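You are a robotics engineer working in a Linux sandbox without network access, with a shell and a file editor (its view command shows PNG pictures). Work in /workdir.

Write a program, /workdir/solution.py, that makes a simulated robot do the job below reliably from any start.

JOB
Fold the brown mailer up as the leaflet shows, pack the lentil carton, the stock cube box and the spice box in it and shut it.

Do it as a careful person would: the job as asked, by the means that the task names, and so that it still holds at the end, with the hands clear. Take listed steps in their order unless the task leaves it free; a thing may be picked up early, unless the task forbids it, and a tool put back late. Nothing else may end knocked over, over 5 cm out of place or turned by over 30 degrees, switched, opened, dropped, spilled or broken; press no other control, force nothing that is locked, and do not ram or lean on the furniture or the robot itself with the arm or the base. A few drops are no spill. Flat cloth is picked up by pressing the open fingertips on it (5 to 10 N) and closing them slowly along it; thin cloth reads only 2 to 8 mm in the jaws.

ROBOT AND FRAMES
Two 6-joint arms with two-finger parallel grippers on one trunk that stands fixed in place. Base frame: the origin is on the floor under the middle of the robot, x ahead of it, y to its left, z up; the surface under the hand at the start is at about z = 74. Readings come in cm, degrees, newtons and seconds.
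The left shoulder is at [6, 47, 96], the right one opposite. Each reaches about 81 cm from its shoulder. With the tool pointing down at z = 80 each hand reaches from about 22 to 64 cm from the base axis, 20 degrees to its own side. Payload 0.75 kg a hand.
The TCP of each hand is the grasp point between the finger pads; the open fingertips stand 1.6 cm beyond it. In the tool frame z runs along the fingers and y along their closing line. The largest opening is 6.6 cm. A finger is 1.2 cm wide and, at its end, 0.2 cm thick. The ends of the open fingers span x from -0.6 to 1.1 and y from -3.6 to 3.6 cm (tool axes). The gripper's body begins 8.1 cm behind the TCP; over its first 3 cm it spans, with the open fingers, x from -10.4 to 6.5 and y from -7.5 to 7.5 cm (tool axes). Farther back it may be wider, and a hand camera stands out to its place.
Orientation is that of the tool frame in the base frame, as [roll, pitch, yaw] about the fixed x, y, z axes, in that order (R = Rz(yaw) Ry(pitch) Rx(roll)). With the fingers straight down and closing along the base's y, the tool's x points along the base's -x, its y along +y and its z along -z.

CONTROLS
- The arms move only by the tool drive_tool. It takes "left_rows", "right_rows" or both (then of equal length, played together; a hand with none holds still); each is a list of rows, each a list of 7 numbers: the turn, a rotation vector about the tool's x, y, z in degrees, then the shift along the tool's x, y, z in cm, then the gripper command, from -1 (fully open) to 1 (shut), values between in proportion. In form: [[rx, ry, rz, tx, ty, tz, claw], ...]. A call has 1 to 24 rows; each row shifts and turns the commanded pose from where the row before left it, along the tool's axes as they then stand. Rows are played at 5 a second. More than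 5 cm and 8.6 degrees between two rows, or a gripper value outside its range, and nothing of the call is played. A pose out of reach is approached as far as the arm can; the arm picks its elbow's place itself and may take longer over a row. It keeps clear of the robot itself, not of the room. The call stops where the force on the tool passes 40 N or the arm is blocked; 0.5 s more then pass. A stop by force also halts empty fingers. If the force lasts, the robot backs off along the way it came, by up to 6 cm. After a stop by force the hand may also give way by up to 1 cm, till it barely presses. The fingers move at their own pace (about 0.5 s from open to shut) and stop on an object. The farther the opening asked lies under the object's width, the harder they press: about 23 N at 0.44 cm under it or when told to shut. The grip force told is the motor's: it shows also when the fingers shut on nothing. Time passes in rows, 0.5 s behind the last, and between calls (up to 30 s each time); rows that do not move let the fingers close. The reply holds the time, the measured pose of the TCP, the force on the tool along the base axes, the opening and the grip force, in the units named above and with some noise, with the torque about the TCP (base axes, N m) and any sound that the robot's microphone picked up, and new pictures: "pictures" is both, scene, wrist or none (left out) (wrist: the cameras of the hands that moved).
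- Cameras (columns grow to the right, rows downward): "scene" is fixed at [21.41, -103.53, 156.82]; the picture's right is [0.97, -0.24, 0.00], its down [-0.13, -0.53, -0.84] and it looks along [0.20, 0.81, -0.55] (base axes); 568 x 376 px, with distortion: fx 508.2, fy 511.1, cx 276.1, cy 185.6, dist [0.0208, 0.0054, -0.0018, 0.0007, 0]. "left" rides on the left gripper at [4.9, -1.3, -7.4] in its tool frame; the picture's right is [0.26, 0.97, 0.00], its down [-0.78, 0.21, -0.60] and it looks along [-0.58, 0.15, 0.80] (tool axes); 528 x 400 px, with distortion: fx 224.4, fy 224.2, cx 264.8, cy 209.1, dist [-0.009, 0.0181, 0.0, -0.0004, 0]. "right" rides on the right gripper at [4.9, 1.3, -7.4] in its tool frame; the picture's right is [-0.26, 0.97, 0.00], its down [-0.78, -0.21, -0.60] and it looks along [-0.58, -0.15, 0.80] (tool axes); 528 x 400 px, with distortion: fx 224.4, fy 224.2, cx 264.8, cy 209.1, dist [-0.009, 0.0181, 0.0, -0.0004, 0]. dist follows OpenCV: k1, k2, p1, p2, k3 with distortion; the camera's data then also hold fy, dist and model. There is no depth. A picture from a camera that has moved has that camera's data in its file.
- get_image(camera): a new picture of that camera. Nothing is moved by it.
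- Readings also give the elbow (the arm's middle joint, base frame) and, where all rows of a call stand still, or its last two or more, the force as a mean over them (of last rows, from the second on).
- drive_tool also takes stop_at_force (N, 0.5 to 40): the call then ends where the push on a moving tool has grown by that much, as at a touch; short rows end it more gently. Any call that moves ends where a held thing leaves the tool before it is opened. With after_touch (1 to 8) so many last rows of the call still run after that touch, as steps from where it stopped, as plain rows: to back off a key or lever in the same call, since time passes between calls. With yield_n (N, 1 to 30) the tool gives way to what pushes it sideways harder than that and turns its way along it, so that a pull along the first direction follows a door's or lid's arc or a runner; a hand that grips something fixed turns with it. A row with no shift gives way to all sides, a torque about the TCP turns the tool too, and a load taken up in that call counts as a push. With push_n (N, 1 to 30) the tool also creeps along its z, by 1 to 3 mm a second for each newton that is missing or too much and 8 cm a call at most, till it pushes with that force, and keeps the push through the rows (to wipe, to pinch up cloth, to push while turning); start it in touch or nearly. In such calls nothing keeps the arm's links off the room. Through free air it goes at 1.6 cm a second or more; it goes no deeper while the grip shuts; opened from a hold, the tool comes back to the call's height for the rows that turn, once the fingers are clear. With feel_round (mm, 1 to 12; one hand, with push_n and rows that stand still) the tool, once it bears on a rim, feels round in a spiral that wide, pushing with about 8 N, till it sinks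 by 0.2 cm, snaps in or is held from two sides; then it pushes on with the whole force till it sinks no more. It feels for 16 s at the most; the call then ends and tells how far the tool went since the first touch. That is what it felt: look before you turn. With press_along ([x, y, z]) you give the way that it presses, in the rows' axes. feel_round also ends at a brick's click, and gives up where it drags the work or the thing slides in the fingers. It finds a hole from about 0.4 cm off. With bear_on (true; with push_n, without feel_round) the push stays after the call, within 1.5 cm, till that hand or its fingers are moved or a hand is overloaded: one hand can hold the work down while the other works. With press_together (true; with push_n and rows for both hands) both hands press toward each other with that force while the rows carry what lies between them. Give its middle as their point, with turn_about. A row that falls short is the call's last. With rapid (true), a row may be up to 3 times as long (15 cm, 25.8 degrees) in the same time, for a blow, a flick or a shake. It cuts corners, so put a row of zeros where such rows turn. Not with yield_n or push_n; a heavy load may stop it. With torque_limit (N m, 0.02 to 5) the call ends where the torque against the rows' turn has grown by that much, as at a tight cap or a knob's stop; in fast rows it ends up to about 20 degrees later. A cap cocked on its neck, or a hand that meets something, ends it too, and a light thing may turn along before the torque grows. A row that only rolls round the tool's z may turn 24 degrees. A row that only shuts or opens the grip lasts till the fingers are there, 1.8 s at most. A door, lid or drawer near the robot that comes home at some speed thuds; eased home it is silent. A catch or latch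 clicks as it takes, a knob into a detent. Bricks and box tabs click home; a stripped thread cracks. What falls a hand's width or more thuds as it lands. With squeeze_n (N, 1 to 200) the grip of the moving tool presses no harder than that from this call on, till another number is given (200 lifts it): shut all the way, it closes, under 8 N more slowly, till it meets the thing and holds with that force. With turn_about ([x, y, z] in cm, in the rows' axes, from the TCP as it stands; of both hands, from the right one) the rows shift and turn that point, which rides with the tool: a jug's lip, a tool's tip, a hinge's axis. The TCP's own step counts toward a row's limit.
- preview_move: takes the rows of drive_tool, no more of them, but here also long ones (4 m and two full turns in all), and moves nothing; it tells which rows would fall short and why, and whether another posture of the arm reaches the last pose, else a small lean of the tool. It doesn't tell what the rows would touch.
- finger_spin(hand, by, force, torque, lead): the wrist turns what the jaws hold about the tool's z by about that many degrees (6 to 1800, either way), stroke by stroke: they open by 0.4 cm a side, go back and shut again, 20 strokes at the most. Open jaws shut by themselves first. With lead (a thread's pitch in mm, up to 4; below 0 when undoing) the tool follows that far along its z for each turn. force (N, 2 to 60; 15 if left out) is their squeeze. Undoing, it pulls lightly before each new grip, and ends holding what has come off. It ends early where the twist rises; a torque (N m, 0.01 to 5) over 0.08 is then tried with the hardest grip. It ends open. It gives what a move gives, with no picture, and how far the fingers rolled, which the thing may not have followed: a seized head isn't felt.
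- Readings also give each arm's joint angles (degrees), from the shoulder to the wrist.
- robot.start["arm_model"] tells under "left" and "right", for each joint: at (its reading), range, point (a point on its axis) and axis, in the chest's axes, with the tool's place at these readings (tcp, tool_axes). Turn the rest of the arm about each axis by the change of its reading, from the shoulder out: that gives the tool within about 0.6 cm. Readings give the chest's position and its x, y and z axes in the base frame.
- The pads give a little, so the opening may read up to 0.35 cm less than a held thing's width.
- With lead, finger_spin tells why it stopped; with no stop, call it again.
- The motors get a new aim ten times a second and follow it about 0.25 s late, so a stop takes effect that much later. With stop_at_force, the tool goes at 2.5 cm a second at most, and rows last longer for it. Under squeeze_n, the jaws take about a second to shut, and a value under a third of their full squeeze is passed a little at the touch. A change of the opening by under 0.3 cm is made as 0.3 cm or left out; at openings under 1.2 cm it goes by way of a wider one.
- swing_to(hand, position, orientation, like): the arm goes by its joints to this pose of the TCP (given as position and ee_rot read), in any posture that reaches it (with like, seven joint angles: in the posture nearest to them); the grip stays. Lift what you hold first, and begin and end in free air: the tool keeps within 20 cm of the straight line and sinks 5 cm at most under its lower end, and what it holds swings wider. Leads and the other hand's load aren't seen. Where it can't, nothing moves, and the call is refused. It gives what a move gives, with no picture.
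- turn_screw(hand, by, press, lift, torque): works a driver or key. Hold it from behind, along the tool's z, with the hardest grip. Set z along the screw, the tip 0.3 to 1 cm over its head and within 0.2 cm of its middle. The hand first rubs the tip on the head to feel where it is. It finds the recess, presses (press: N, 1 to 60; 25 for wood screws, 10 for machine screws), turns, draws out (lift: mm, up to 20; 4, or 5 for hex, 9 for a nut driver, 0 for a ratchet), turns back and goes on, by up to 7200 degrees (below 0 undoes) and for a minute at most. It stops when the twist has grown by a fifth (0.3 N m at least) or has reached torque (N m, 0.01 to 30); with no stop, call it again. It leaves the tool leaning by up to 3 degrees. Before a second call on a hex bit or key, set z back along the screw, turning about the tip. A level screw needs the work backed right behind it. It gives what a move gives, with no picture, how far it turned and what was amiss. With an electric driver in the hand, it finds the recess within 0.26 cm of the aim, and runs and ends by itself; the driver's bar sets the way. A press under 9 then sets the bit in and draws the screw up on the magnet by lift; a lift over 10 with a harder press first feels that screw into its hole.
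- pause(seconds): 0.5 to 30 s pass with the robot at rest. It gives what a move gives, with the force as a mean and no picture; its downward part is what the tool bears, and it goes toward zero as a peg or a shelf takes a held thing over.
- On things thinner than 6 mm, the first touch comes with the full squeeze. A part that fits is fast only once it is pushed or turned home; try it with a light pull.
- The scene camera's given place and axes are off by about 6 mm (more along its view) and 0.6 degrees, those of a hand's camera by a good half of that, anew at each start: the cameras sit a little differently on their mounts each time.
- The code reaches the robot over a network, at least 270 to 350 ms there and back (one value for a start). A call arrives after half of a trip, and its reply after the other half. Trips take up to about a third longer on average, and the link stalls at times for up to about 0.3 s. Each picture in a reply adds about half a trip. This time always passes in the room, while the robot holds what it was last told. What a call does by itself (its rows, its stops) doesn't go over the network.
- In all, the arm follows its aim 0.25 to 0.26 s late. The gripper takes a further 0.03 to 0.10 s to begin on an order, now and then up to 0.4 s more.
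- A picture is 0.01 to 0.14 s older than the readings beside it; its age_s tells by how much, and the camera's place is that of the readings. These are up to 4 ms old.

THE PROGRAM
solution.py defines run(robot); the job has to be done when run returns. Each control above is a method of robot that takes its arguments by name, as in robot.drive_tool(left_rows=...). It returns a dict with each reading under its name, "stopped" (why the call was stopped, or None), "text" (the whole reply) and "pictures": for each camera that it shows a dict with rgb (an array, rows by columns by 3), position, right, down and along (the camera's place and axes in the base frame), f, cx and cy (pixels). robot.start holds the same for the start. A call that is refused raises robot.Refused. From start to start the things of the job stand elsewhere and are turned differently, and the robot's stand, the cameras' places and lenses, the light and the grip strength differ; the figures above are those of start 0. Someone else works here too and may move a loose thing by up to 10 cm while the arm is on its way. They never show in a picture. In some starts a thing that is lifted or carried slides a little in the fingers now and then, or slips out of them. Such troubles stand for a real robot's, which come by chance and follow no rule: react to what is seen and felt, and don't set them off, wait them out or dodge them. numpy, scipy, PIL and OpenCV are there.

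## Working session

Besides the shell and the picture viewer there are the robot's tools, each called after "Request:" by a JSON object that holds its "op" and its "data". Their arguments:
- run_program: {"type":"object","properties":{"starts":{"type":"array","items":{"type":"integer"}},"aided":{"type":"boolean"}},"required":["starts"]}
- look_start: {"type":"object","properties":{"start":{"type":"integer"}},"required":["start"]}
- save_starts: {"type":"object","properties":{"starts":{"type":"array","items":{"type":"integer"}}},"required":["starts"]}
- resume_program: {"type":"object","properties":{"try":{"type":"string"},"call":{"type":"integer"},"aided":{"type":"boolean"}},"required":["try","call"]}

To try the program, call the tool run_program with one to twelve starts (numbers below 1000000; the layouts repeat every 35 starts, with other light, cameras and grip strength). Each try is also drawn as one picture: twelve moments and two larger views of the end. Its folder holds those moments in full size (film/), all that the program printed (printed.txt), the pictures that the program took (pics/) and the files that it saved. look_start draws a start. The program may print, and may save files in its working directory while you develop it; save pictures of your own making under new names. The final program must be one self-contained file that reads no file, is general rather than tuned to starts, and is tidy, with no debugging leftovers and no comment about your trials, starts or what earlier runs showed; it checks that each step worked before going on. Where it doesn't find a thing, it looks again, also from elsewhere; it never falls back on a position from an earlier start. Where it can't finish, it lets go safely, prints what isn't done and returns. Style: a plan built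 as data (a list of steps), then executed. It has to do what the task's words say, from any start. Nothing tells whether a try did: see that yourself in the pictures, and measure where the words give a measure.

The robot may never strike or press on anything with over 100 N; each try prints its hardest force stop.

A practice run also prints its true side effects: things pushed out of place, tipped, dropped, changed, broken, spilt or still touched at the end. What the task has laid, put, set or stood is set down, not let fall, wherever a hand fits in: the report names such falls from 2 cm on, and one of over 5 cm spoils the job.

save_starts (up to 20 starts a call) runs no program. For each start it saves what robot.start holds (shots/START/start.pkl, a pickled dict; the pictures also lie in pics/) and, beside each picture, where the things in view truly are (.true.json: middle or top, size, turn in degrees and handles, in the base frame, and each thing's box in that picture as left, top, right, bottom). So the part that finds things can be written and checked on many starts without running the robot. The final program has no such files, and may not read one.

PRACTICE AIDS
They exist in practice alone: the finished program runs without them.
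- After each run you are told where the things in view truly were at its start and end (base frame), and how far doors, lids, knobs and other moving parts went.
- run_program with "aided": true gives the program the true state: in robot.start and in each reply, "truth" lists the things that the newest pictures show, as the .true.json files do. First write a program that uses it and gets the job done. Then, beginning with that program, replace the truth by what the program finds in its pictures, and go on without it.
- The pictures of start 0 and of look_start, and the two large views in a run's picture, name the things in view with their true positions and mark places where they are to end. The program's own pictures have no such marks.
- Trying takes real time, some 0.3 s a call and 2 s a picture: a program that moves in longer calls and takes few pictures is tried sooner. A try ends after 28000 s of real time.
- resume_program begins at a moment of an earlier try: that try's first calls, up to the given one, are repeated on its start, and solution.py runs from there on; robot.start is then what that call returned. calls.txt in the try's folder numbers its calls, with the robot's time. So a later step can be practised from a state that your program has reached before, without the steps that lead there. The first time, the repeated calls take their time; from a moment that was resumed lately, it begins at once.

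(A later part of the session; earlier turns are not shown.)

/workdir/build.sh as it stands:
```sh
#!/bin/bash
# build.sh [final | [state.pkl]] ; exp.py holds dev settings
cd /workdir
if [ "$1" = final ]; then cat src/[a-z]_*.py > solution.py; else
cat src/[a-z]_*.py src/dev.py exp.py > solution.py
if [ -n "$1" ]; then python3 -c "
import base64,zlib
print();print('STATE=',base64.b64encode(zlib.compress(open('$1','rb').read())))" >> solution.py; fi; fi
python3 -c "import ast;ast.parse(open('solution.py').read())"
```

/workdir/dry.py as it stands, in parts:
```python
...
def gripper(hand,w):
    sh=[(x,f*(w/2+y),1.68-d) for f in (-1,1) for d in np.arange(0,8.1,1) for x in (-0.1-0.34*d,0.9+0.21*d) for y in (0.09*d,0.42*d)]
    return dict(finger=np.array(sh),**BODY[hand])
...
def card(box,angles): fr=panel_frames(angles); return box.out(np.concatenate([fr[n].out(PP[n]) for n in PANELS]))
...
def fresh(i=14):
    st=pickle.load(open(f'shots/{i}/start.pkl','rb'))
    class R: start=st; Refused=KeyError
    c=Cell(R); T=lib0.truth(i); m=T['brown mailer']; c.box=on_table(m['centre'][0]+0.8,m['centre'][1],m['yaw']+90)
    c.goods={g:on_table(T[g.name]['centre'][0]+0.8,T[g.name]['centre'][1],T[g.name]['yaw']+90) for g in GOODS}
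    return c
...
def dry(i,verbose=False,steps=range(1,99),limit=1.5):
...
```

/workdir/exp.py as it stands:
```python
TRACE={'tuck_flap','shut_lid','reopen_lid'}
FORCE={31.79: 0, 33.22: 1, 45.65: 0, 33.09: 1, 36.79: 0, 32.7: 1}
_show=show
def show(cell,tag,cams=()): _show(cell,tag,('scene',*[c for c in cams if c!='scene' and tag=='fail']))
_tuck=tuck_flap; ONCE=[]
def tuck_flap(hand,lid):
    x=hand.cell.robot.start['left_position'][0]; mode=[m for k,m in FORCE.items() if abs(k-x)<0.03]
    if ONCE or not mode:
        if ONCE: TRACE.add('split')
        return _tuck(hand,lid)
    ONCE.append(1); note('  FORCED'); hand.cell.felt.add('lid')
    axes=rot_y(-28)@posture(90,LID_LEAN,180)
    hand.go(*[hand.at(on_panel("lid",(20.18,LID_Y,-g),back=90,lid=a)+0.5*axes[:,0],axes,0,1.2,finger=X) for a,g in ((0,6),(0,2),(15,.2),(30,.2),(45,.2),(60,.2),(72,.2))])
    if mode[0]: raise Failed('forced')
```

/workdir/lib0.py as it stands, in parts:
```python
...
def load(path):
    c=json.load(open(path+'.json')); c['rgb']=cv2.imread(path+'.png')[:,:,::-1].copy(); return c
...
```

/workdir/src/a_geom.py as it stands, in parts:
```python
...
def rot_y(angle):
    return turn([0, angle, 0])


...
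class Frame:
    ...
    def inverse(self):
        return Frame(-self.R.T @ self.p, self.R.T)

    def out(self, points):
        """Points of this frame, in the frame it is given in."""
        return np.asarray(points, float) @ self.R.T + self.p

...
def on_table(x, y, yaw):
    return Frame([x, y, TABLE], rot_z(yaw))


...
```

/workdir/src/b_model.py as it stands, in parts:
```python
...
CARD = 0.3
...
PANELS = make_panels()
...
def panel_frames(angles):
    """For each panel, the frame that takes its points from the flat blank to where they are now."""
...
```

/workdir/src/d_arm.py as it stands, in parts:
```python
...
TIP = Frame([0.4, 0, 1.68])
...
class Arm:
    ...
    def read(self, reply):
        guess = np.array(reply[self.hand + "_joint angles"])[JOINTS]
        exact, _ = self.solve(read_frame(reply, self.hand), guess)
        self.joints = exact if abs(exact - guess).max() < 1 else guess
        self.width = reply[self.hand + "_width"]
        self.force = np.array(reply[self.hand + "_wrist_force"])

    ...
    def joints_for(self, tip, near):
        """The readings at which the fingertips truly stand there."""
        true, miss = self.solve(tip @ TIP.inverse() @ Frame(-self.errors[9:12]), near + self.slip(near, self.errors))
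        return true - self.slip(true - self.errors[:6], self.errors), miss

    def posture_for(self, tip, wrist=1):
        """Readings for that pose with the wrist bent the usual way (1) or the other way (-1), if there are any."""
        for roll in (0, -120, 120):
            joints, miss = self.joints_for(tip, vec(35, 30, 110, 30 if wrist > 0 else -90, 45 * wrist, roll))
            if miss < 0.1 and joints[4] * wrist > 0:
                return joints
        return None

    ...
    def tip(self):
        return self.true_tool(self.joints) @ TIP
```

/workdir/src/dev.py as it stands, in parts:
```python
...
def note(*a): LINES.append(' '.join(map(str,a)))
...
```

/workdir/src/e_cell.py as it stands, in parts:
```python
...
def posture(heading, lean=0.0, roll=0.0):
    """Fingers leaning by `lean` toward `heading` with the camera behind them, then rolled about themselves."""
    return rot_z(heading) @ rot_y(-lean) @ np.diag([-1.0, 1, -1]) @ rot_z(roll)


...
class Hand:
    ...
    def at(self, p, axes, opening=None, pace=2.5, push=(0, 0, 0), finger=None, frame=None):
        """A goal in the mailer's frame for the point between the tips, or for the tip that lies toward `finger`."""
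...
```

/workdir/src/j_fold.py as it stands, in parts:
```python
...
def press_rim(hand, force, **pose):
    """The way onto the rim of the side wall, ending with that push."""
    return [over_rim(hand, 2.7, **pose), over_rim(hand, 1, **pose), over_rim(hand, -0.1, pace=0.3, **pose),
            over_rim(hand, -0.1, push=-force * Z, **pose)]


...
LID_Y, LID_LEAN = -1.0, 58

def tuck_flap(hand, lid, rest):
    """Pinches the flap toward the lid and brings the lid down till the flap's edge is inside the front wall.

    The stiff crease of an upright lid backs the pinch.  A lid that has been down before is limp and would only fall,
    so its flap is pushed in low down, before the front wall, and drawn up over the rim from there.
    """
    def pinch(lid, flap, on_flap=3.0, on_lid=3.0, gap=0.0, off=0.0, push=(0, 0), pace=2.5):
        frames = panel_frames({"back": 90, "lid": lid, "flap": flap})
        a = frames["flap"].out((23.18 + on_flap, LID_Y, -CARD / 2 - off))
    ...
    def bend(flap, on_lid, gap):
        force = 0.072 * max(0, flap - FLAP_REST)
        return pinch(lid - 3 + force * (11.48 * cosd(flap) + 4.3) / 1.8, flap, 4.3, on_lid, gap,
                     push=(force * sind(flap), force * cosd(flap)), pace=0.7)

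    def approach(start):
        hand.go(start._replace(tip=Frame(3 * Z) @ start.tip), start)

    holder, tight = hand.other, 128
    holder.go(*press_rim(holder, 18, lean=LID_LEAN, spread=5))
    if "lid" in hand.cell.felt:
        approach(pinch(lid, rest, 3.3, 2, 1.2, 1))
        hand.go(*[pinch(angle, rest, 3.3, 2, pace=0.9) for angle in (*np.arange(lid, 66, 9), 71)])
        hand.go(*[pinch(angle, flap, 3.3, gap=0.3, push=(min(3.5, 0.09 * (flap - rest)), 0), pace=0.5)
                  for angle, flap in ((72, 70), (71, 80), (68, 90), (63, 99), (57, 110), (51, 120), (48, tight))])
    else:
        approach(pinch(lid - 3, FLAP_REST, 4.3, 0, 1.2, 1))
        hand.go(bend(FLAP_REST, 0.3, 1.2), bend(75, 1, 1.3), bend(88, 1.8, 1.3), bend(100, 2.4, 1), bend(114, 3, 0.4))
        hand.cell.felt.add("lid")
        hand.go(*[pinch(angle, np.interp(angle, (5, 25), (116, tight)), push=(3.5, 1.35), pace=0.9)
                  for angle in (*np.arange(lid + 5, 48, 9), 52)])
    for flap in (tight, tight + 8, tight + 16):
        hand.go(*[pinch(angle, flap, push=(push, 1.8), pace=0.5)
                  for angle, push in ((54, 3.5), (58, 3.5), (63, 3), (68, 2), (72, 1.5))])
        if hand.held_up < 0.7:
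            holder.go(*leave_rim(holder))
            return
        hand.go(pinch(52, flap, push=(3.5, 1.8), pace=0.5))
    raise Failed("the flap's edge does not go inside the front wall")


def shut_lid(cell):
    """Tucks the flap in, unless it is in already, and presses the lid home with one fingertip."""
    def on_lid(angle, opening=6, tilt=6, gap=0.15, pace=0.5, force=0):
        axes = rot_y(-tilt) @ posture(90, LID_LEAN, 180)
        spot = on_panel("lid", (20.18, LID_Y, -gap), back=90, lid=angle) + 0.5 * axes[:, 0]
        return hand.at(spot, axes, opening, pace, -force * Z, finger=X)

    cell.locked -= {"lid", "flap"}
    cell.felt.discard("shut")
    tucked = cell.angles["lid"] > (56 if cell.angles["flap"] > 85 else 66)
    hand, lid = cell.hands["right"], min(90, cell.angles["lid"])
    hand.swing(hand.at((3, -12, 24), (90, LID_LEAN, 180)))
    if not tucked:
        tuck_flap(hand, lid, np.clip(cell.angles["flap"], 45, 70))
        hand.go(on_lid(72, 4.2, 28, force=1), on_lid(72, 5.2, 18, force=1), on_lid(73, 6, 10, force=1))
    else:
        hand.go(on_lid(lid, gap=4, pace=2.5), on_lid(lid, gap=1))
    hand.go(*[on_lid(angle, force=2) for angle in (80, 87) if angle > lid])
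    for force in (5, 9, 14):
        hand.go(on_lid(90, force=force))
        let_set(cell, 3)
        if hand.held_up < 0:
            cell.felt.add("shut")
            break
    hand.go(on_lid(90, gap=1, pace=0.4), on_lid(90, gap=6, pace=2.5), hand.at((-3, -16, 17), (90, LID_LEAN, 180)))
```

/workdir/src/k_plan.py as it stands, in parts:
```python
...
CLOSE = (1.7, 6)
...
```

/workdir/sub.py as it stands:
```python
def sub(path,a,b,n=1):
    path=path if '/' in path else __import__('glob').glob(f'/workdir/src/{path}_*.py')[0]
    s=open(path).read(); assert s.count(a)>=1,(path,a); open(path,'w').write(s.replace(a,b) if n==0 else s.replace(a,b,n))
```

```bash
cd /workdir && grep -n "press_rim\|over_rim" src/*.py; cat src/i_goods.py
```

```text
src/i_goods.py:243:    hand.other.go(*press_rim(hand.other, 12, 55))
src/i_goods.py:272:        hand.other.go(*press_rim(hand.other, 12))
src/j_fold.py:32:def over_rim(hand, height, lean=37, spread=0, **more):
src/j_fold.py:38:def press_rim(hand, force, **pose):
src/j_fold.py:40:    return [over_rim(hand, 2.7, **pose), over_rim(hand, 1, **pose), over_rim(hand, -0.1, pace=0.3, **pose),
src/j_fold.py:41:            over_rim(hand, -0.1, push=-force * Z, **pose)]
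src/j_fold.py:213:        holder.go(*press_rim(holder, 22))
src/j_fold.py:247:        hand.go(*press_rim(hand, 15))
src/j_fold.py:258:    both(cell, lambda hand: press_rim(hand, 15))
src/j_fold.py:266:            return over_rim(hand, height - 0.2, pace=pace, push=-push * Z)
src/j_fold.py:289:    hand.other.go(*press_rim(hand.other, 12))
src/j_fold.py:362:    holder.go(*press_rim(holder, 18, lean=LID_LEAN, spread=5))


# ---------------------------------------------------------------- finding the goods

class Good(NamedTuple):
    """A small box: its size and colour, the hand that takes it, where it waits and its y in the mailer."""
    name: str
    length: float
    width: float
    hues: tuple
    saturation: float
    hand: str
    aside: tuple
    slot: float


THICK = 1.8
LENTILS = Good("lentil carton", 9.0, 5.0, (13.5, 24.5), 0.14, "left", (50.5, 36.5, 8), 3.4)
STOCK = Good("stock cube box", 6.5, 4.5, (75, 150), 0.1, "left", (56, 28, 8), -3.65)
SPICE = Good("spice box", 5.5, 4.5, (-15, 13), 0.2, "right", (58.5, -22.5, 0), -0.6)
GOODS = (LENTILS, STOCK, SPICE)


def good_evidence(picture, good):
    """1 where the picture has this good's colour, a little under 0 where it shows something else.

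    Orange turns toward the hue of card in glare and in shade, where it is told from card by being vivid.
    """
    low, high = good.hues
    red, green = picture.rgb[..., 0], picture.rgb[..., 1]
    if good is LENTILS:
        high = np.where((red - green > 48) | (red > 135), high + 4 * picture.saturation + 6 * (red > 240), low)
    match = (picture.hue > low) & (picture.hue < high) & (picture.saturation > good.saturation)
    return cv2.GaussianBlur((np.where(match, 1, -0.25) * picture.free).astype(np.float32), (0, 0), 1)


def fit_good(cell, picture, good, guess):
    """The good's place close to this one, and the share of its outline that has its colour."""
    evidence = good_evidence(picture, good)
    corners = [(x * good.length / 2, y * good.width / 2, z) for x in (-1, 1) for y in (-1, 1) for z in (0, THICK)]

    def outline(x):
        return cv2.convexHull(np.round(16 * picture.project(guess.shifted(*x).out(corners))).astype(np.int32))

    def score(x):
        mask = cv2.fillConvexPoly(np.zeros(evidence.shape, np.uint8), outline(x), 1, shift=4)
        return cv2.mean(evidence, mask)[0] * cv2.countNonZero(mask) / area

    area = max(1, cv2.contourArea(outline((0, 0, 0))) / 256)
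    fits = [climb(score, (0, 0, yaw), (1, 1, 8), (1, 0.5, 0.25, 0.12, 0.06)) for yaw in (0, -45, 45, 90)]
    x, share = max(fits, key=lambda fit: fit[1] - (0.0007 * abs(fit[0][2]) if good in cell.goods else 0))
    place = guess.shifted(*x)
    return place.shifted(0, 0, -180 * np.round(place.yaw / 180)), share


def search_good(cell, picture, good):
    """The best match for the good anywhere on the free part of the table."""
    grid, pixels, shown = top_view(picture, TABLE + THICK / 2, 0.5)
    evidence = picture.sample(good_evidence(picture, good), pixels) * shown
    match = cv2.blur(evidence, (9, 9)) - 0.7 * cv2.blur(evidence, (29, 29))
    x, y = grid[..., 0], grid[..., 1]
    match[(x < 20) | (x > 68) | (y > 45) | (y < np.where(x < 48, -27, -40))] = -1
    spot = grid[np.unravel_index(match.argmax(), match.shape)]
    return fit_good(cell, picture, good, on_table(*spot[:2], cell.goods.get(good, Frame()).yaw))


SEARCH_POSES = [((38, -26, 22), (0, 0, 0)), ((28, -33, 22), (0, -15, 0)), ((28, -16, 22), (30, -5, 0))]


def find_good(cell, good):
    """Looks for the good with the scene camera, and then with its hand's camera from several places."""
    hand, fits = cell.hands[good.hand], []
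    for pose in (None, *SEARCH_POSES):
        if pose:
            hand.swing(hand.at(*pose, frame=on_table(0, 0, 0)))
        fits.append(search_good(cell, cell.picture(hand.name if pose else "scene"), good))
        if fits[-1][1] > (0.48 if pose else 0.58):
            break
    place, share = max(fits, key=lambda fit: fit[1])
    if share < 0.3:
        raise Failed(f"the {good.name} is not to be seen")
    cell.goods[good] = place
    return place


# ---------------------------------------------------------------- moving the goods

GRIP = 14
PACKING = (0, 15, 180)
OVER_WALLS = 9.0


def hover(hand, axes, place, back, x=0.0, opening=None):
    """The goal for taking a good that lies there, drawn back along the fingers."""
    return hand.at(vec(x, 0, 0.65) - back * posture(*axes)[:, 2], axes, opening, frame=place)


def take_good(cell, good, axes, low=0.0):
    """Comes down on the good, watching that it stays where it is, and grips it across its width."""
    hand, place = cell.hands[good.hand], cell.goods[good]
    if good not in cell.inside:
        hand.swing(hover(hand, axes, place, 12))
    for back in (7, 2.5):
        hand.go(hover(hand, axes, place, back, opening=WIDEST), settle=0.2)
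        seen, share = fit_good(cell, cell.picture(hand.name), good, place)
        if share < 0.3 or np.linalg.norm(seen.p - place.p) > (3 if back > 3 else 1.5):
            raise Failed(f"the {good.name} is no longer where it was")
        place = cell.goods[good] = seen
    opening = min(WIDEST, good.width + 1.3)
    hand.go(hover(hand, axes, place, 2, opening=opening), settle=0.15)
    hand.go(hover(hand, axes, place.nudged([0, 0, low, 0, 0, 0]), 0)._replace(pace=0.7), settle=0.15)
    hand.go(hand.here(opening=0), squeeze_n=GRIP)
    if abs(hand.arm.width - good.width + 0.1) > 0.45:
        raise Failed(f"the {good.name} is not between the fingers")
    hand.holds = good


def put_good(cell, good, axes, place, low=0.0, opening=1.2):
    """Lowers the good till it rests there, lets go and lifts the fingers clear of it."""
    hand = cell.hands[good.hand]

    def over(height, **more):
        return hand.at((0, 0, 0.65 + low + height), axes, frame=place, **more)
    hand.go(over(2.3, pace=1.5), settle=0.12, carrying=True)
    hand.go(over(0.5, pace=0.6), over(-0.1, pace=0.3), carrying=True)
    hand.go(hand.here(opening=min(WIDEST, good.width + opening)), squeeze_n=200)
    cell.goods[good], hand.holds = place, None
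    hand.go(over(2.5, pace=1), over(OVER_WALLS))


def set_aside(cell, good):
    """Moves the good out of the room that the folding takes."""
    hand, aside = cell.hands[good.hand], on_table(*good.aside)
    place = find_good(cell, good)
    if near(place, aside, 2.0, 15):
        return

    def margin(choice):
        skew, lean = choice
        poses = [hover(hand, (heading, lean, 0), spot, back) for heading, spot in ((skew, place), (0, aside))
                 for back in (0, 7)]
        return min(20 - 0.1 * abs(lean - 14) - 0.7 * abs(skew), *(hand.arm.margin(pose.tip) for pose in poses))
    skew, lean = max(((skew, lean) for skew in (0, 15, -15) for lean in (0, 8, 15, 22, 30, 38, 44)), key=margin)
    if margin((skew, lean)) < 1:
        raise Failed(f"the {good.name} is out of reach")
    take_good(cell, good, (skew, lean, 0))
    hand.go(hand.here(2.8 * Z, pace=1), hand.at((0, 0, 3.4), (0, lean, 0), frame=aside), carrying=True)
    put_good(cell, good, (0, lean, 0), aside)


def is_aside(cell, good):
    make_ready(cell.hands[good.hand])
    return near(find_good(cell, good), on_table(*good.aside), 2.5, 20)


# ---------------------------------------------------------------- packing

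GAP = (2.3, -3.5)
OUTSIDE = ((-5, -24, 15), PACKING)


def slot(cell, y):
    return cell.box @ Frame((0.4, y, CARD))


def corners_in_box(cell, good):
    corners = [(x * good.length / 2, y * good.width / 2, 0) for x in (-1, 1) for y in (-1, 1)]
    return cell.box.into(cell.goods[good].out(corners))


def gap_sides(cell):
    return corners_in_box(cell, LENTILS)[:, 1].min(), corners_in_box(cell, STOCK)[:, 1].max()


def way_in(hand):
    """The way in over the mailer's side, clear of the lid."""
    return [hand.at((-1, y, OVER_WALLS + 0.6), PACKING) for y in (-24, -10)]


def enter(hand):
    if not hand.is_over_box:
        hand.swing(hand.at(*OUTSIDE))
        hand.go(*way_in(hand))


def leave(hand):
    if hand.is_over_box:
        hand.go(*reversed(way_in(hand)), hand.at(*OUTSIDE))


def look_inside(cell, goods):
    """Finds these goods in the mailer from above, and tells whether they are all there."""
    hand = cell.hands["right"]
    leave(hand.other)
    enter(hand)
    for spot in ((-1.5, 0, 11), (-3, -1.5, 12.5)):
        hand.go(hand.at(spot, PACKING, WIDEST))
        picture = cell.picture(hand.name)
        box, _, share = fine_fit([picture], rough_fit([picture], cell.box, cell.angles, {})[0], cell.angles, {}, {})
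        if share > 0.3:
            cell.box = box
        fits = {good: max((fit_good(cell, picture, good, slot(cell, y)) for y in (-5, 0, 5)), key=lambda fit: fit[1])
                for good in goods}
        cell.inside = [good for good, (_, share) in fits.items() if share > 0.3]
        cell.goods.update({good: fits[good][0] for good in cell.inside})
        if len(cell.inside) == len(goods):
            break
    leave(hand)
    return len(cell.inside) == len(goods)


def pack(cell, good):
    """Lays the good on the mailer's floor; the last one goes into the gap between the others."""
    hand, place, low, opening = cell.hands[good.hand], slot(cell, good.slot), 0.0, 0.9
    if good is SPICE:
        place, low, opening = slot(cell, np.mean(gap_sides(cell))), 0.4, 0.45
    if good in cell.inside:
        enter(hand)
        take_good(cell, good, PACKING, low)
        route = [hand.at((-0.6, 0, OVER_WALLS), PACKING, pace=1, frame=cell.goods[good])]
    else:
        lying = find_good(cell, good)
        if min(hand.arm.margin(hover(hand, PACKING, lying, back).tip) for back in (0, 12)) < 1:
            set_aside(cell, good)
        take_good(cell, good, PACKING, low)
        route = [hand.here(2.8 * Z, pace=1), *way_in(hand)]
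    hand.go(*route, hand.at((-0.6, 0, OVER_WALLS), PACKING, frame=place), carrying=True)
    put_good(cell, good, PACKING, place, low + 0.3 * (good is SPICE), opening)


def is_packed(cell, good):
    """Whether the good lies on the floor near its place, clear of where the flap comes down."""
    if not look_inside(cell, GOODS[:GOODS.index(good) + 1]):
        return False
    corners = corners_in_box(cell, good)
    return (abs(corners[:, :2] - (0.4, 0)) < (5.6, 9.2)).all() and abs(corners[:, 1].mean() - good.slot) < 2.2


def make_gap(cell):
    """Pushes the two goods in the mailer toward its sides with the shut fingers."""
    hand, middle = cell.hands["right"], np.mean(gap_sides(cell))
    enter(hand)
    hand.other.go(*press_rim(hand.other, 12, 55))
    hand.go(hand.at((0.7, middle, OVER_WALLS), PACKING, 0), hand.at((0.7, middle, 3), PACKING), settle=0.15)
    hand.go(hand.at((0.7, middle, 0.8), PACKING, pace=0.7))
    for good, side, edge in zip(GOODS, (1, -1), GAP):
        def beside(y, **more):
            return hand.at((corners_in_box(cell, good)[:, 0].mean() + 0.35, y, 0.8), (6.5 * side, *PACKING[1:]), **more)
        hand.go(beside(middle, pace=0.7), beside(edge - 0.77 * side, pace=0.25), settle=0.1)
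    hand.go(hand.at((0.7, SPICE.slot, 0.8), PACKING, pace=0.7), hand.at((0.7, SPICE.slot, OVER_WALLS), PACKING))
    hand.other.go(*leave_rim(hand.other))


def has_gap(cell):
    return look_inside(cell, (LENTILS, STOCK)) and np.subtract(*gap_sides(cell)) > SPICE.width + 0.6


def in_way_of_wings(cell):
    """The goods that lie where a wing comes down, each with the y of its outer edge."""
    edges = {good: abs(corners_in_box(cell, good)[:, 1]).max() for good in (LENTILS, STOCK)}
    return {good: edge for good, edge in edges.items() if edge > 7.55}


def close_up(cell):
    """Pushes those goods in from the side wall, with the hand astride it."""
    for good, edge in in_way_of_wings(cell).items():
        hand = cell.hands["left" if good is LENTILS else "right"]
        x, gap = corners_in_box(cell, good)[:, 0].mean() + 0.35, edge / 2 + 4.6

        def astride(y, z, pace=2.5):
            return hand.at((x, -y, z), (6.5, *PACKING[1:]), 5, pace, finger=Y)
        hand.other.go(*press_rim(hand.other, 12))
        hand.swing(hand.at(*OUTSIDE))
        hand.go(astride(7.9, OVER_WALLS), astride(7.9, 4.5), astride(gap, 2.9), settle=0.12)
        hand.go(astride(gap, 0.9, 0.4), astride(7.8, 0.9, 0.15), settle=0.1)
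        hand.go(astride(8.1, 2.9, 0.5), astride(8.1, OVER_WALLS))
        hand.other.go(*leave_rim(hand.other))
        leave(hand)


def has_room_for_wings(cell):
    return look_inside(cell, GOODS) and not in_way_of_wings(cell)
```

```bash
cd /workdir && cat > ed2.py <<'EOF'
from sub import sub
sub('i','press_rim(hand.other, 12, 55)','press_rim(hand.other, 12, lean=55)')
EOF
python3 ed2.py
cat > t31.py <<'EOF'
import dry,numpy as np,sys
G=dry.G
n=[0]
def hu(s):
    n[0]+=1; return 1.0 if n[0]%4 in(1,2) else -0.3
G['Hand'].held_up=property(hu)
def again(cell,a,place):
    cell.box=G['on_table'](*place); cell.angles['lid']=a; cell.angles['flap']=52
    if a==0: cell.felt.discard('lid')
    print(a,place); G['shut_lid'](cell)
P=G['PLAN'][-1]
for a,pl in [(54,(38.5,1,0)),(25,(38.5,1,0))]+[(a,(38.5+dx,1+dy,yaw)) for a in (0,) for dx,dy in ((0,0),(-1.7,0),(0,-1.7),(0,1.7),(1.7,0)) for yaw in (-6,6)]: G['PLAN'].append(P._replace(action=again,arguments=(a,pl)))
dry.dry(14,False,range(1,99))
EOF
python3 t31.py | tail -32
```

```text
14 8 lift the left back ear  l.j2:4.0[1445]
14 9 raise the back wall  l.j6:4.8[1475] l.cam-card:0.1[1484]
14 10 slide the blank outward  l.rail-card:0.1[1413] l.wrist-card:0.1[1413] l.stalk-card:0.1[1415] r.rail-card:0.1[1415] r.stalk-card:0.3[1413] r.wrist-card:0.6[1413]
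14 11 raise the front wall  r.cam-card:0.3[1482] r.stalk-card:0.3[1482]
14 12 fold the right ears in  r.stalk-card:0.5[1502] r.rail-card:0.5[1502]
14 13 fold the left ears in  l.stalk-card:0.3[1502] l.rail-card:0.4[1502]
14 15 roll the left side in False l.rail-lenti:0.7[1564] l.stalk-card:0.3[1578] hands:0.8[1578]
14 17 roll the right side in False r.stalk-card:0.2[1578]
14 22 make room between them False r.finger-lenti:0.0[1313] r.finger-stock:0.0[1313] hands:2.2[1313]
14 23 pack the spice box  r.finger-lenti:0.0[1190] r.finger-stock:0.0[1190]
14 26 fold the left wing in  r.finger-spice:0.0[1669] hands:2.4[1672]
14 27 fold the right wing in  l.finger-lenti:0.2[1669] l.finger-spice:0.0[1669] hands:2.4[1672]
14 28 set the box straight  card-lenti:0.1[] card-stock:0.1[] card-spice:0.1[]
14 29 shut the lid  r.rail-card:0.1[1747]
54 (38.5, 1, 0)
25 (38.5, 1, 0)
0 (38.5, 1, -6)
14 32 shut the lid FAILED the right hand cannot reach [35.   0.6 82. ] [10, 1743] 
0 (38.5, 1, 6)
0 (36.8, 1, -6)
14 34 shut the lid FAILED the right hand cannot reach [33.4  0.6 82.7] [10, 1743] 
0 (36.8, 1, 6)
0 (38.5, -0.7, -6)
14 36 shut the lid FAILED the right hand cannot reach [35.1 -1.1 82.1] [10, 1743] r.j4:0.0[1721]
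0 (38.5, -0.7, 6)
0 (38.5, 2.7, -6)
14 38 shut the lid FAILED the right hand cannot reach [35.   2.3 82.3] [10, 1743] 
0 (38.5, 2.7, 6)
14 39 shut the lid  r.stalk~-card:1.5[678] r.stalk-card:0.2[1749]
0 (40.2, 1, -6)
14 40 shut the lid FAILED the right hand cannot reach [36.8  0.6 82.1] [10, 1743] r.j4:1.3[1721]
0 (40.2, 1, 6)
```

```bash
cd /workdir && cat > t32.py <<'EOF'
import dry,numpy as np
from dry import *
c=fresh(14); h=c.hands['right']; print(h.arm.limits.T)
def pinch(lid,flap,heading=90,lean=58,on_flap=3,on_lid=3):
    frames=panel_frames({"back":90,"lid":lid,"flap":flap})
    a=frames["flap"].out((23.18+on_flap,LID_Y,-CARD/2)); b=frames["lid"].out((23.18-on_lid,LID_Y,-CARD/2))
    axes=rot_y(-np.degrees(np.arctan2(b[2]-a[2],b[0]-a[0])))@posture(heading,lean,180)
    return h.at((a+b)/2+0.5*axes[:,0],axes)
for pl in [(38.5,1,-6),(38.5,1,0),(38.5,1,6),(38.5,1,12),(38.5,5,0),(42,1,0)]:
  c.box=on_table(*pl); print(pl); j=h.arm.posture_for(h.at((3,-12,24),(90,58,180)).tip)
  for l,f in ((0,60),(4,114),(25,128),(52,128),(63,128),(72,128),(72,136),(72,144)):
    j,m=h.arm.joints_for(pinch(l,f).tip,j); print('   ',l,f,j.round().astype(int),round(m,2))
EOF
python3 t32.py
```

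```text
[[-175. -104.    2. -175. -105. -175.]
 [ 175.   70.  178.  175.  126.  175.]]
(38.5, 1, -6)
    0 60 [ 31  49  70  80  75 127] 0.0
    4 114 [ 35  39  84  76  56 100] 0.0
    25 128 [ 42  30 101  91  35  64] 0.0
    52 128 [ 52  29 114 147  28  -8] 0.0
    63 128 [ 55  32 117 167  35 -34] 0.0
    72 128 [ 58  36 118 175  43 -49] 0.81
    72 136 [ 58  37 118 175  45 -54] 1.92
    72 144 [ 59  38 119 175  48 -59] 2.89
(38.5, 1, 0)
    0 60 [ 31  54  59  77  81 132] 0.0
    4 114 [ 34  43  77  72  63 103] 0.0
    25 128 [40 32 97 84 41 67] 0.0
    52 128 [ 48  30 113 131  31   1] 0.0
    63 128 [ 52  33 116 152  36 -26] 0.0
    72 128 [ 54  36 118 164  43 -43] 0.0
    72 136 [ 54  37 118 167  46 -49] 0.0
    72 144 [ 55  38 118 169  48 -54] 0.0
(38.5, 1, 6)
    0 60 [ 32  61  46  75  88 137] 0.0
    4 114 [ 34  47  68  68  69 105] 0.0
    25 128 [39 35 92 78 47 68] 0.0
    52 128 [ 46  31 110 118  35   9] 0.0
    63 128 [ 48  33 115 138  38 -19] 0.0
    72 128 [ 50  36 117 151  44 -37] 0.0
    72 136 [ 50  37 117 154  47 -43] 0.0
    72 144 [ 51  38 118 157  49 -48] 0.0
(38.5, 1, 12)
    0 60 [ 32  70  23  74  96 146] 2.57
    4 114 [ 34  52  58  65  76 107] 0.0
    25 128 [38 37 87 73 53 70] 0.0
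    52 128 [ 43  33 107 107  39  14] 0.0
    63 128 [ 45  34 113 125  41 -12] 0.0
    72 128 [ 47  37 115 138  46 -31] 0.0
    72 136 [ 47  38 116 141  48 -37] 0.0
    72 144 [ 47  39 116 144  50 -43] 0.0
(38.5, 5, 0)
    0 60 [ 35  60  48  77  80 138] 0.0
    4 114 [ 38  47  68  71  61 108] 0.0
    25 128 [44 36 89 81 38 73] 0.0
    52 128 [ 52  34 105 131  27   4] 0.0
    63 128 [ 55  36 109 155  31 -26] 0.0
    72 128 [ 57  39 110 167  38 -44] 0.0
    72 136 [ 58  40 110 170  41 -49] 0.0
    72 144 [ 58  41 111 173  43 -55] 0.0
(42, 1, 0)
    0 60 [ 29  63  42  75  85 139] 0.0
    4 114 [ 32  48  65  69  66 108] 0.0
    25 128 [38 36 89 79 44 72] 0.0
    52 128 [ 45  33 107 122  31   9] 0.0
    63 128 [ 48  35 111 144  35 -20] 0.0
    72 128 [ 50  38 113 157  41 -39] 0.0
    72 136 [ 50  39 113 160  43 -45] 0.0
    72 144 [ 50  39 114 163  46 -50] 0.0
```

```bash
cd /workdir && python3 - <<'EOF'
from sub import sub
sub('j','on_flap=3.0, on_lid=3.0,','on_flap=3.0, on_lid=3.6,')
sub('k','flap=(75, 90, 180)), 4, CLOSE),','flap=(75, 90, 180)), 4, (1.7, 4.5)),')
EOF
python3 t31.py | tail -22; sed -i 's/on_flap=3,on_lid=3)/on_flap=3,on_lid=3.6)/' t32.py; python3 t32.py | head -20
```

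```text
14 17 roll the right side in False r.stalk-card:0.2[1578]
14 22 make room between them False r.finger-lenti:0.0[1313] r.finger-stock:0.0[1313] hands:2.2[1313]
14 23 pack the spice box  r.finger-lenti:0.0[1190] r.finger-stock:0.0[1190]
14 26 fold the left wing in  r.finger-spice:0.0[1669] hands:2.4[1672]
14 27 fold the right wing in  l.finger-lenti:0.2[1669] l.finger-spice:0.0[1669] hands:2.4[1672]
14 28 set the box straight  card-lenti:0.1[] card-stock:0.1[] card-spice:0.1[]
14 29 shut the lid  r.rail-card:0.1[1747] r.cam-card:0.3[1718]
54 (38.5, 1, 0)
25 (38.5, 1, 0)
0 (38.5, 1, -6)
14 32 shut the lid  r.j4:3.3[1721]
0 (38.5, 1, 6)
0 (36.8, 1, -6)
14 34 shut the lid  r.j4:0.0[1721]
0 (36.8, 1, 6)
0 (38.5, -0.7, -6)
0 (38.5, -0.7, 6)
0 (38.5, 2.7, -6)
14 38 shut the lid  r.stalk-card:0.1[1721] r.j4:1.5[1721]
0 (38.5, 2.7, 6)
0 (40.2, 1, -6)
0 (40.2, 1, 6)
[[-175. -104.    2. -175. -105. -175.]
 [ 175.   70.  178.  175.  126.  175.]]
(38.5, 1, -6)
    0 60 [ 31  50  69  81  76 129] 0.0
    4 114 [ 34  41  81  77  61 106] 0.0
    25 128 [40 32 98 86 41 75] 0.0
    52 128 [ 49  30 112 130  28  13] 0.0
    63 128 [ 53  32 115 154  31 -16] 0.0
    72 128 [ 55  35 117 168  37 -35] 0.0
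    72 136 [ 56  35 117 170  38 -39] 0.0
    72 144 [ 56  35 117 172  39 -42] 0.0
(38.5, 1, 0)
    0 60 [ 31  56  58  78  83 134] 0.0
    4 114 [ 34  46  73  73  67 108] 0.0
    25 128 [39 35 93 80 47 77] 0.0
    52 128 [ 46  31 110 116  32  21] 0.0
    63 128 [ 49  32 114 139  33  -8] 0.0
    72 128 [ 52  35 116 154  38 -28] 0.0
    72 136 [ 52  35 116 156  39 -32] 0.0
    72 144 [ 52  36 117 158  40 -35] 0.0
```

```bash
cd /workdir && cat > t33.py <<'EOF'
import dry,numpy as np
from dry import *
c=fresh(14); h=c.hands['right']; c.box=on_table(38.5,1,0)
base={n:90 for n in PANELS if n.endswith(("front","back","ear","outer","top","inner","wing"))}
def pinch(lid,flap,on_flap=3,on_lid=3.6,gap=0,off=0):
    frames=panel_frames({"back":90,"lid":lid,"flap":flap})
    a=frames["flap"].out((23.18+on_flap,LID_Y,-CARD/2-off)); b=frames["lid"].out((23.18-on_lid,LID_Y,-CARD/2-gap))
    axes=rot_y(-np.degrees(np.arctan2(b[2]-a[2],b[0]-a[0])))@posture(90,58,180)
    g=h.at((a+b)/2+0.5*axes[:,0],axes,np.linalg.norm(b-a)); tool=g.tip@TIP.inverse()
    tree=cKDTree(card(c.box,{**base,'lid':lid,'flap':flap}))
    P=gripper('right',g.opening); F=P.pop('finger'); P['tipend']=F[F[:,2]>1]; P['fing3']=F[(F[:,2]<-0.5)]
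    print(lid,flap,round(g.opening,1),{k:round(float(tree.query(tool.out(p))[0].min()),1) for k,p in P.items()},'z',tool.out(np.concatenate(list(P.values())))[:,2].min().round(1)-74)
for ol in (3,3.6):
  for l,f in ((4,114),(25,128),(52,128),(63,128),(72,128),(72,144)): pinch(l,f,on_lid=ol)
pinch(54,52,3.3,2,1.2,1); pinch(71,52,3.3,2)
for l,f in ((72, 70), (71, 80), (68, 90), (63, 99), (57, 110), (51, 120)): pinch(l,f,3.3,3.6,0.3)
EOF
python3 t33.py
```

```text
4 114 3.8 {'rail': 2.3, 'cam': 5.2, 'stalk': 2.3, 'wrist': 6.7, 'tipend': 0.4, 'fing3': 1.0} z 11.700000000000003
25 128 3.2 {'rail': 2.2, 'cam': 5.0, 'stalk': 2.3, 'wrist': 6.6, 'tipend': 0.4, 'fing3': 0.9} z 10.200000000000003
52 128 3.2 {'rail': 2.2, 'cam': 5.0, 'stalk': 2.3, 'wrist': 6.6, 'tipend': 0.4, 'fing3': 0.9} z 7.0
63 128 3.2 {'rail': 2.2, 'cam': 5.0, 'stalk': 2.3, 'wrist': 6.6, 'tipend': 0.4, 'fing3': 0.9} z 5.599999999999994
72 128 3.2 {'rail': 2.2, 'cam': 5.0, 'stalk': 2.3, 'wrist': 6.5, 'tipend': 0.4, 'fing3': 0.5} z 4.099999999999994
72 144 2.4 {'rail': 1.7, 'cam': 4.9, 'stalk': 2.3, 'wrist': 6.1, 'tipend': 0.4, 'fing3': 0.3} z 3.299999999999997
4 114 4.1 {'rail': 2.2, 'cam': 5.1, 'stalk': 2.3, 'wrist': 6.6, 'tipend': 0.4, 'fing3': 0.9} z 11.5
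25 128 3.5 {'rail': 2.1, 'cam': 4.8, 'stalk': 2.3, 'wrist': 6.5, 'tipend': 0.4, 'fing3': 0.9} z 9.799999999999997
52 128 3.5 {'rail': 2.1, 'cam': 4.8, 'stalk': 2.3, 'wrist': 6.5, 'tipend': 0.4, 'fing3': 0.9} z 6.799999999999997
63 128 3.5 {'rail': 2.1, 'cam': 4.8, 'stalk': 2.3, 'wrist': 6.5, 'tipend': 0.4, 'fing3': 0.9} z 5.299999999999997
72 128 3.5 {'rail': 2.1, 'cam': 4.8, 'stalk': 2.3, 'wrist': 6.5, 'tipend': 0.4, 'fing3': 0.8} z 4.099999999999994
72 144 2.7 {'rail': 2.0, 'cam': 4.7, 'stalk': 2.3, 'wrist': 6.4, 'tipend': 0.4, 'fing3': 0.8} z 4.299999999999997
54 52 6.0 {'rail': 3.8, 'cam': 7.6, 'stalk': 3.6, 'wrist': 8.1, 'tipend': 1.3, 'fing3': 2.1} z 9.299999999999997
71 52 5.1 {'rail': 3.0, 'cam': 6.7, 'stalk': 3.1, 'wrist': 7.4, 'tipend': 0.4, 'fing3': 1.1} z 5.0
72 70 6.2 {'rail': 2.6, 'cam': 5.9, 'stalk': 2.6, 'wrist': 7.0, 'tipend': 0.4, 'fing3': 1.1} z 4.299999999999997
71 80 5.9 {'rail': 2.5, 'cam': 5.7, 'stalk': 2.5, 'wrist': 6.9, 'tipend': 0.4, 'fing3': 1.1} z 4.299999999999997
68 90 5.5 {'rail': 2.4, 'cam': 5.5, 'stalk': 2.4, 'wrist': 6.8, 'tipend': 0.4, 'fing3': 1.1} z 4.599999999999994
63 99 5.2 {'rail': 2.3, 'cam': 5.3, 'stalk': 2.3, 'wrist': 6.7, 'tipend': 0.4, 'fing3': 1.1} z 5.299999999999997
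57 110 4.7 {'rail': 2.2, 'cam': 5.0, 'stalk': 2.3, 'wrist': 6.6, 'tipend': 0.4, 'fing3': 1.0} z 6.200000000000003
51 120 4.2 {'rail': 2.1, 'cam': 4.9, 'stalk': 2.3, 'wrist': 6.5, 'tipend': 0.4, 'fing3': 0.9} z 6.900000000000006
```

```bash
cd /workdir && cat > mkexp.py <<'EOF'
import re
s=open('src/j_fold.py').read()
f=s[s.index('def tuck_flap('):s.index('def shut_lid(')]
f=f.replace('def tuck_flap(','def loose_flap(').replace('hand.other, 128','hand.other, 90').replace('(116, tight)','(110, tight)').replace('if hand.held_up < 0.7','if True').replace('push=(3.5, 1.35)','push=(1.5, 1.35)').replace('push=(push, 1.8)','push=(1, 1.8)')
open('exp.py','w').write('''TRACE={'tuck_flap','shut_lid'}
_show=show
def show(cell,tag,cams=()): _show(cell,tag,('scene',*[c for c in cams if c!='scene' and tag=='fail']))
'''+f+'''
_tuck=tuck_flap; ONCE=[]
def tuck_flap(hand,*a):
    x=hand.cell.robot.start['left_position'][0]
    if ONCE or round(x*100)%2:
        if ONCE: TRACE.add('split')
        ONCE.append(1)
        return _tuck(hand,*a)
    ONCE.append(1); note('  FORCED'); return loose_flap(hand,*a)
''')
EOF
python3 mkexp.py && ./build.sh && python3 - <<'EOF'
import pickle
for i in range(112,120): print(i,round(pickle.load(open(f'/workdir/shots/{i}/start.pkl','rb'))['left_position'][0]*100)%2)
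EOF
```

```text
112 0
113 1
114 0
115 0
116 1
117 0
118 1
119 1
```

Request:
{"op": "run_program", "data": {"starts": [112,113,114,115,116,117,118,119,106,107,120,121], "aided": true}}

```text
start 112: the program ran to its end; ended at 1545 s after 870 calls; force stops 0; side effects: none; picture: runs/076_start112/film.png
truly, at the start (base frame, cm): brown mailer middle [30.6, 7.3, 74.1], turned -109.0 degrees; lentil carton middle [50.3, 27.5, 74.9], turned -106.0 degrees; brown mailer inside top [31.0, 7.2, 74.3], turned -109.0 degrees; stock cube box middle [52.6, 18.9, 74.9], turned -92.0 degrees; spice box middle [63.2, -10.0, 74.9], turned -98.0 degrees; brown mailer right back ear middle [35.0, -6.9, 74.1], turned to 0.0 degrees (shut 90.0, open 0.0); brown mailer right wall top middle [25.5, -7.8, 74.1], turned to 0.0 degrees (shut 90.0, open 0.0); brown mailer right outer wall middle [26.5, -4.7, 74.1], turned to -0.0 degrees (shut 90.0, open 0.0); brown mailer right inner wall middle [24.5, -10.8, 74.1], turned to 0.0 degrees (shut 90.0, open 0.0); brown mailer right lid wing middle [43.8, -8.5, 74.1], turned to 0.0 degrees (shut 90.0, open 0.0); brown mailer back wall middle [39.0, 4.5, 74.1], turned to -0.0 degrees (shut 90.0, open 0.0); brown mailer lid middle [47.1, 1.8, 74.1], turned to -0.0 degrees (shut 90.0, open 0.0); brown mailer left wall top middle [35.7, 22.5, 74.1], turned to 0.0 degrees (shut 90.0, open 0.0); brown mailer left outer wall middle [34.7, 19.4, 74.1], turned to -0.0 degrees (shut 90.0, open 0.0); brown mailer left inner wall middle [36.7, 25.5, 74.1], turned to 0.0 degrees (shut 90.0, open 0.0); brown mailer left front ear middle [26.2, 21.6, 74.1], turned to -0.0 degrees (shut 90.0, open 0.0)
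truly, at the end (base frame, cm): brown mailer right wall top middle [40.2, -8.7, 80.0], turned to 82.2 degrees (shut 90.0, open 0.0); brown mailer left wall top middle [40.5, 10.4, 80.0], turned to 82.1 degrees (shut 90.0, open 0.0); brown mailer right outer wall middle [40.2, -9.0, 77.1], turned to 89.6 degrees (shut 90.0, open 0.0); brown mailer left outer wall middle [40.5, 10.7, 77.1], turned to 89.6 degrees (shut 90.0, open 0.0); brown mailer right inner wall middle [40.2, -8.3, 77.2], turned to 97.1 degrees (shut 90.0, open 0.0); brown mailer right lid wing middle [40.3, -7.5, 77.6], turned to 99.1 degrees (shut 90.0, open 0.0); brown mailer left inner wall middle [40.5, 10.0, 77.2], turned to 97.1 degrees (shut 90.0, open 0.0); brown mailer left lid wing middle [40.5, 9.5, 77.6], turned to 90.9 degrees (shut 90.0, open 0.0); eight-sided hub middle [26.0, -38.5, 77.9], turned -90.0 degrees; brown mailer lid middle [40.5, 0.8, 79.7], turned to 91.5 degrees (shut 90.0, open 0.0); marble foot middle [40.0, -38.5, 76.7], turned -90.0 degrees; brown mailer front wall middle [34.4, 0.9, 77.0], turned to 89.3 degrees (shut 90.0, open 0.0); brown mailer tuck flap middle [34.8, 0.9, 77.0], turned to 88.0 degrees (shut 90.0, open 0.0); brown mailer back wall middle [46.2, 0.8, 77.1], turned to 90.6 degrees (shut 90.0, open 0.0); square post middle [54.5, -43.0, 75.2], turned -98.0 degrees; yoghurt maker cover middle [34.2, 56.0, 79.6], turned 180.0 degrees
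truly, parts that move: brown mailer right back ear turns from 90 (shut) to 0 (open) degrees: 0 at the start, -18.7 to 159.7 on the way, 89.5 at the end; brown mailer right wall top turns from 90 (shut) to 0 (open) degrees: 0 at the start, -0.1 to 97.9 on the way, 82.2 at the end; brown mailer right outer wall turns from 90 (shut) to 0 (open) degrees: -0 at the start, -0.2 to 90.5 on the way, 89.6 at the end; brown mailer right inner wall turns from 90 (shut) to 0 (open) degrees: 0 at the start, 0 to 110.1 on the way, 97.1 at the end; brown mailer right lid wing turns from 90 (shut) to 0 (open) degrees: 0 at the start, -3 to 172 on the way, 99.1 at the end; brown mailer back wall turns from 90 (shut) to 0 (open) degrees: -0 at the start, -0.1 to 150 on the way, 90.6 at the end; brown mailer lid turns from 90 (shut) to 0 (open) degrees: -0 at the start, -5.4 to 91.5 on the way, 91.5 at the end; brown mailer left wall top turns from 90 (shut) to 0 (open) degrees: 0 at the start, -0.1 to 98.8 on the way, 82.1 at the end
done

start 113: the program ran to its end; ended at 1315 s after 636 calls; force stops 1, the hardest at 40 N; side effects: none; picture: runs/076_start113/film.png
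truly, at the start (base frame, cm): brown mailer middle [36.6, -5.5, 74.1], turned -82.0 degrees; lentil carton middle [52.4, 28.8, 74.9], turned -109.0 degrees; brown mailer inside top [37.0, -5.4, 74.3], turned -82.0 degrees; stock cube box middle [50.4, 15.4, 74.9], turned -71.0 degrees; spice box middle [55.2, -24.8, 74.9], turned -77.0 degrees; brown mailer right outer wall middle [38.3, -18.1, 74.1], turned to -0.0 degrees (shut 90.0, open 0.0); brown mailer right wall top middle [38.8, -21.3, 74.1], turned to 0.0 degrees (shut 90.0, open 0.0); brown mailer right inner wall middle [39.2, -24.5, 74.1], turned to 0.0 degrees (shut 90.0, open 0.0); brown mailer right front ear middle [29.6, -18.6, 74.1], turned to -0.0 degrees (shut 90.0, open 0.0); brown mailer right back ear middle [46.8, -16.3, 74.1], turned to 0.0 degrees (shut 90.0, open 0.0); brown mailer front wall middle [27.9, -6.7, 74.1], turned to 0.0 degrees (shut 90.0, open 0.0); brown mailer left inner wall middle [34.0, 13.5, 74.1], turned to 0.0 degrees (shut 90.0, open 0.0); marble foot middle [40.0, -38.5, 76.7], turned -90.0 degrees; brown mailer back wall middle [45.3, -4.3, 74.1], turned to -0.0 degrees (shut 90.0, open 0.0); eight-sided hub middle [26.0, -38.5, 77.9], turned -90.0 degrees; brown mailer left wall top middle [34.4, 10.4, 74.1], turned to 0.0 degrees (shut 90.0, open 0.0)
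truly, at the end (base frame, cm): brown mailer right wall top middle [40.3, -8.9, 80.0], turned to 82.4 degrees (shut 90.0, open 0.0); brown mailer left wall top middle [40.2, 10.1, 80.0], turned to 86.0 degrees (shut 90.0, open 0.0); brown mailer right outer wall middle [40.3, -9.2, 77.1], turned to 89.6 degrees (shut 90.0, open 0.0); brown mailer left outer wall middle [40.1, 10.5, 77.1], turned to 89.5 degrees (shut 90.0, open 0.0); brown mailer right inner wall middle [40.3, -8.5, 77.2], turned to 96.9 degrees (shut 90.0, open 0.0); brown mailer right lid wing middle [40.3, -7.8, 77.6], turned to 98.2 degrees (shut 90.0, open 0.0); brown mailer left inner wall middle [40.2, 9.7, 77.1], turned to 93.2 degrees (shut 90.0, open 0.0); brown mailer left lid wing middle [40.2, 9.2, 77.6], turned to 92.2 degrees (shut 90.0, open 0.0); eight-sided hub middle [26.0, -38.5, 77.9], turned -90.0 degrees; brown mailer lid middle [40.3, 0.6, 79.7], turned to 91.3 degrees (shut 90.0, open 0.0); brown mailer front wall middle [34.3, 0.6, 77.0], turned to 89.4 degrees (shut 90.0, open 0.0); brown mailer tuck flap middle [34.6, 0.6, 76.9], turned to 88.2 degrees (shut 90.0, open 0.0); marble foot middle [40.0, -38.5, 76.7], turned -90.0 degrees; brown mailer back wall middle [46.1, 0.6, 77.1], turned to 91.0 degrees (shut 90.0, open 0.0); square post middle [54.5, -43.0, 75.2], turned -98.0 degrees; yoghurt maker cover middle [34.2, 56.0, 79.6], turned 180.0 degrees
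truly, parts that move: brown mailer right outer wall turns from 90 (shut) to 0 (open) degrees: -0 at the start, -0.2 to 90.5 on the way, 89.6 at the end; brown mailer right wall top turns from 90 (shut) to 0 (open) degrees: 0 at the start, -0.2 to 98.2 on the way, 82.4 at the end; brown mailer right inner wall turns from 90 (shut) to 0 (open) degrees: 0 at the start, 0 to 108 on the way, 96.9 at the end; brown mailer right front ear turns from 90 (shut) to 0 (open) degrees: -0 at the start, -36.8 to 161.5 on the way, 89.5 at the end; brown mailer right back ear turns from 90 (shut) to 0 (open) degrees: 0 at the start, -17.2 to 161 on the way, 89.5 at the end; brown mailer front wall turns from 90 (shut) to 0 (open) degrees: 0 at the start, 0 to 149.3 on the way, 89.4 at the end; brown mailer left inner wall turns from 90 (shut) to 0 (open) degrees: 0 at the start, 0 to 110.9 on the way, 93.2 at the end; brown mailer back wall turns from 90 (shut) to 0 (open) degrees: -0 at the start, -0 to 149.5 on the way, 91 at the end
done

start 114: the program ran to its end; ended at 1423 s after 759 calls; force stops 0; side effects: none; picture: runs/076_start114/film.png
truly, at the start (base frame, cm): brown mailer middle [34.4, -4.4, 74.1], turned -81.0 degrees; lentil carton middle [41.4, 27.6, 74.9], turned -57.0 degrees; brown mailer inside top [34.8, -4.3, 74.3], turned -81.0 degrees; stock cube box middle [47.1, 17.8, 74.9], turned -55.0 degrees; spice box middle [55.4, -20.4, 74.9], turned -55.0 degrees; brown mailer left wall top middle [32.0, 11.4, 74.1], turned to 0.0 degrees (shut 90.0, open 0.0); brown mailer left inner wall middle [31.5, 14.6, 74.1], turned to 0.0 degrees (shut 90.0, open 0.0); brown mailer left outer wall middle [32.5, 8.2, 74.1], turned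 to -0.0 degrees (shut 90.0, open 0.0); brown mailer left back ear middle [41.1, 8.9, 74.1], turned to 0.0 degrees (shut 90.0, open 0.0); brown mailer left front ear middle [24.0, 6.3, 74.1], turned to -0.0 degrees (shut 90.0, open 0.0); brown mailer right outer wall middle [36.4, -17.0, 74.1], turned to -0.0 degrees (shut 90.0, open 0.0); brown mailer right front ear middle [27.7, -17.6, 74.1], turned to -0.0 degrees (shut 90.0, open 0.0); brown mailer right wall top middle [36.9, -20.1, 74.1], turned to 0.0 degrees (shut 90.0, open 0.0); brown mailer right inner wall middle [37.4, -23.3, 74.1], turned to 0.0 degrees (shut 90.0, open 0.0); brown mailer left lid wing middle [50.1, 9.1, 74.1], turned to 0.0 degrees (shut 90.0, open 0.0); brown mailer front wall middle [25.8, -5.7, 74.1], turned to 0.0 degrees (shut 90.0, open 0.0)
truly, at the end (base frame, cm): brown mailer left wall top middle [40.2, 11.1, 79.9], turned to 91.1 degrees (shut 90.0, open 0.0); brown mailer right wall top middle [40.5, -7.9, 80.0], turned to 80.5 degrees (shut 90.0, open 0.0); brown mailer left outer wall middle [40.2, 11.5, 77.1], turned to 89.5 degrees (shut 90.0, open 0.0); brown mailer right outer wall middle [40.5, -8.2, 77.1], turned to 89.6 degrees (shut 90.0, open 0.0); brown mailer left lid wing middle [40.3, 10.2, 77.6], turned to 92.0 degrees (shut 90.0, open 0.0); brown mailer left inner wall middle [40.2, 10.7, 77.1], turned to 88.1 degrees (shut 90.0, open 0.0); brown mailer right inner wall middle [40.5, -7.5, 77.2], turned to 98.7 degrees (shut 90.0, open 0.0); brown mailer right lid wing middle [40.5, -6.8, 77.6], turned to 96.5 degrees (shut 90.0, open 0.0); eight-sided hub middle [26.0, -38.5, 77.9], turned -90.0 degrees; brown mailer lid middle [40.4, 1.6, 79.7], turned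 to 91.5 degrees (shut 90.0, open 0.0); brown mailer front wall middle [34.4, 1.5, 77.0], turned to 89.6 degrees (shut 90.0, open 0.0); brown mailer tuck flap middle [34.7, 1.5, 76.9], turned to 88.0 degrees (shut 90.0, open 0.0); marble foot middle [40.0, -38.5, 76.7], turned -90.0 degrees; brown mailer back wall middle [46.2, 1.7, 77.1], turned to 90.8 degrees (shut 90.0, open 0.0); yoghurt maker cover middle [34.2, 56.0, 79.6], turned 180.0 degrees; square post middle [54.5, -43.0, 75.2], turned -98.0 degrees
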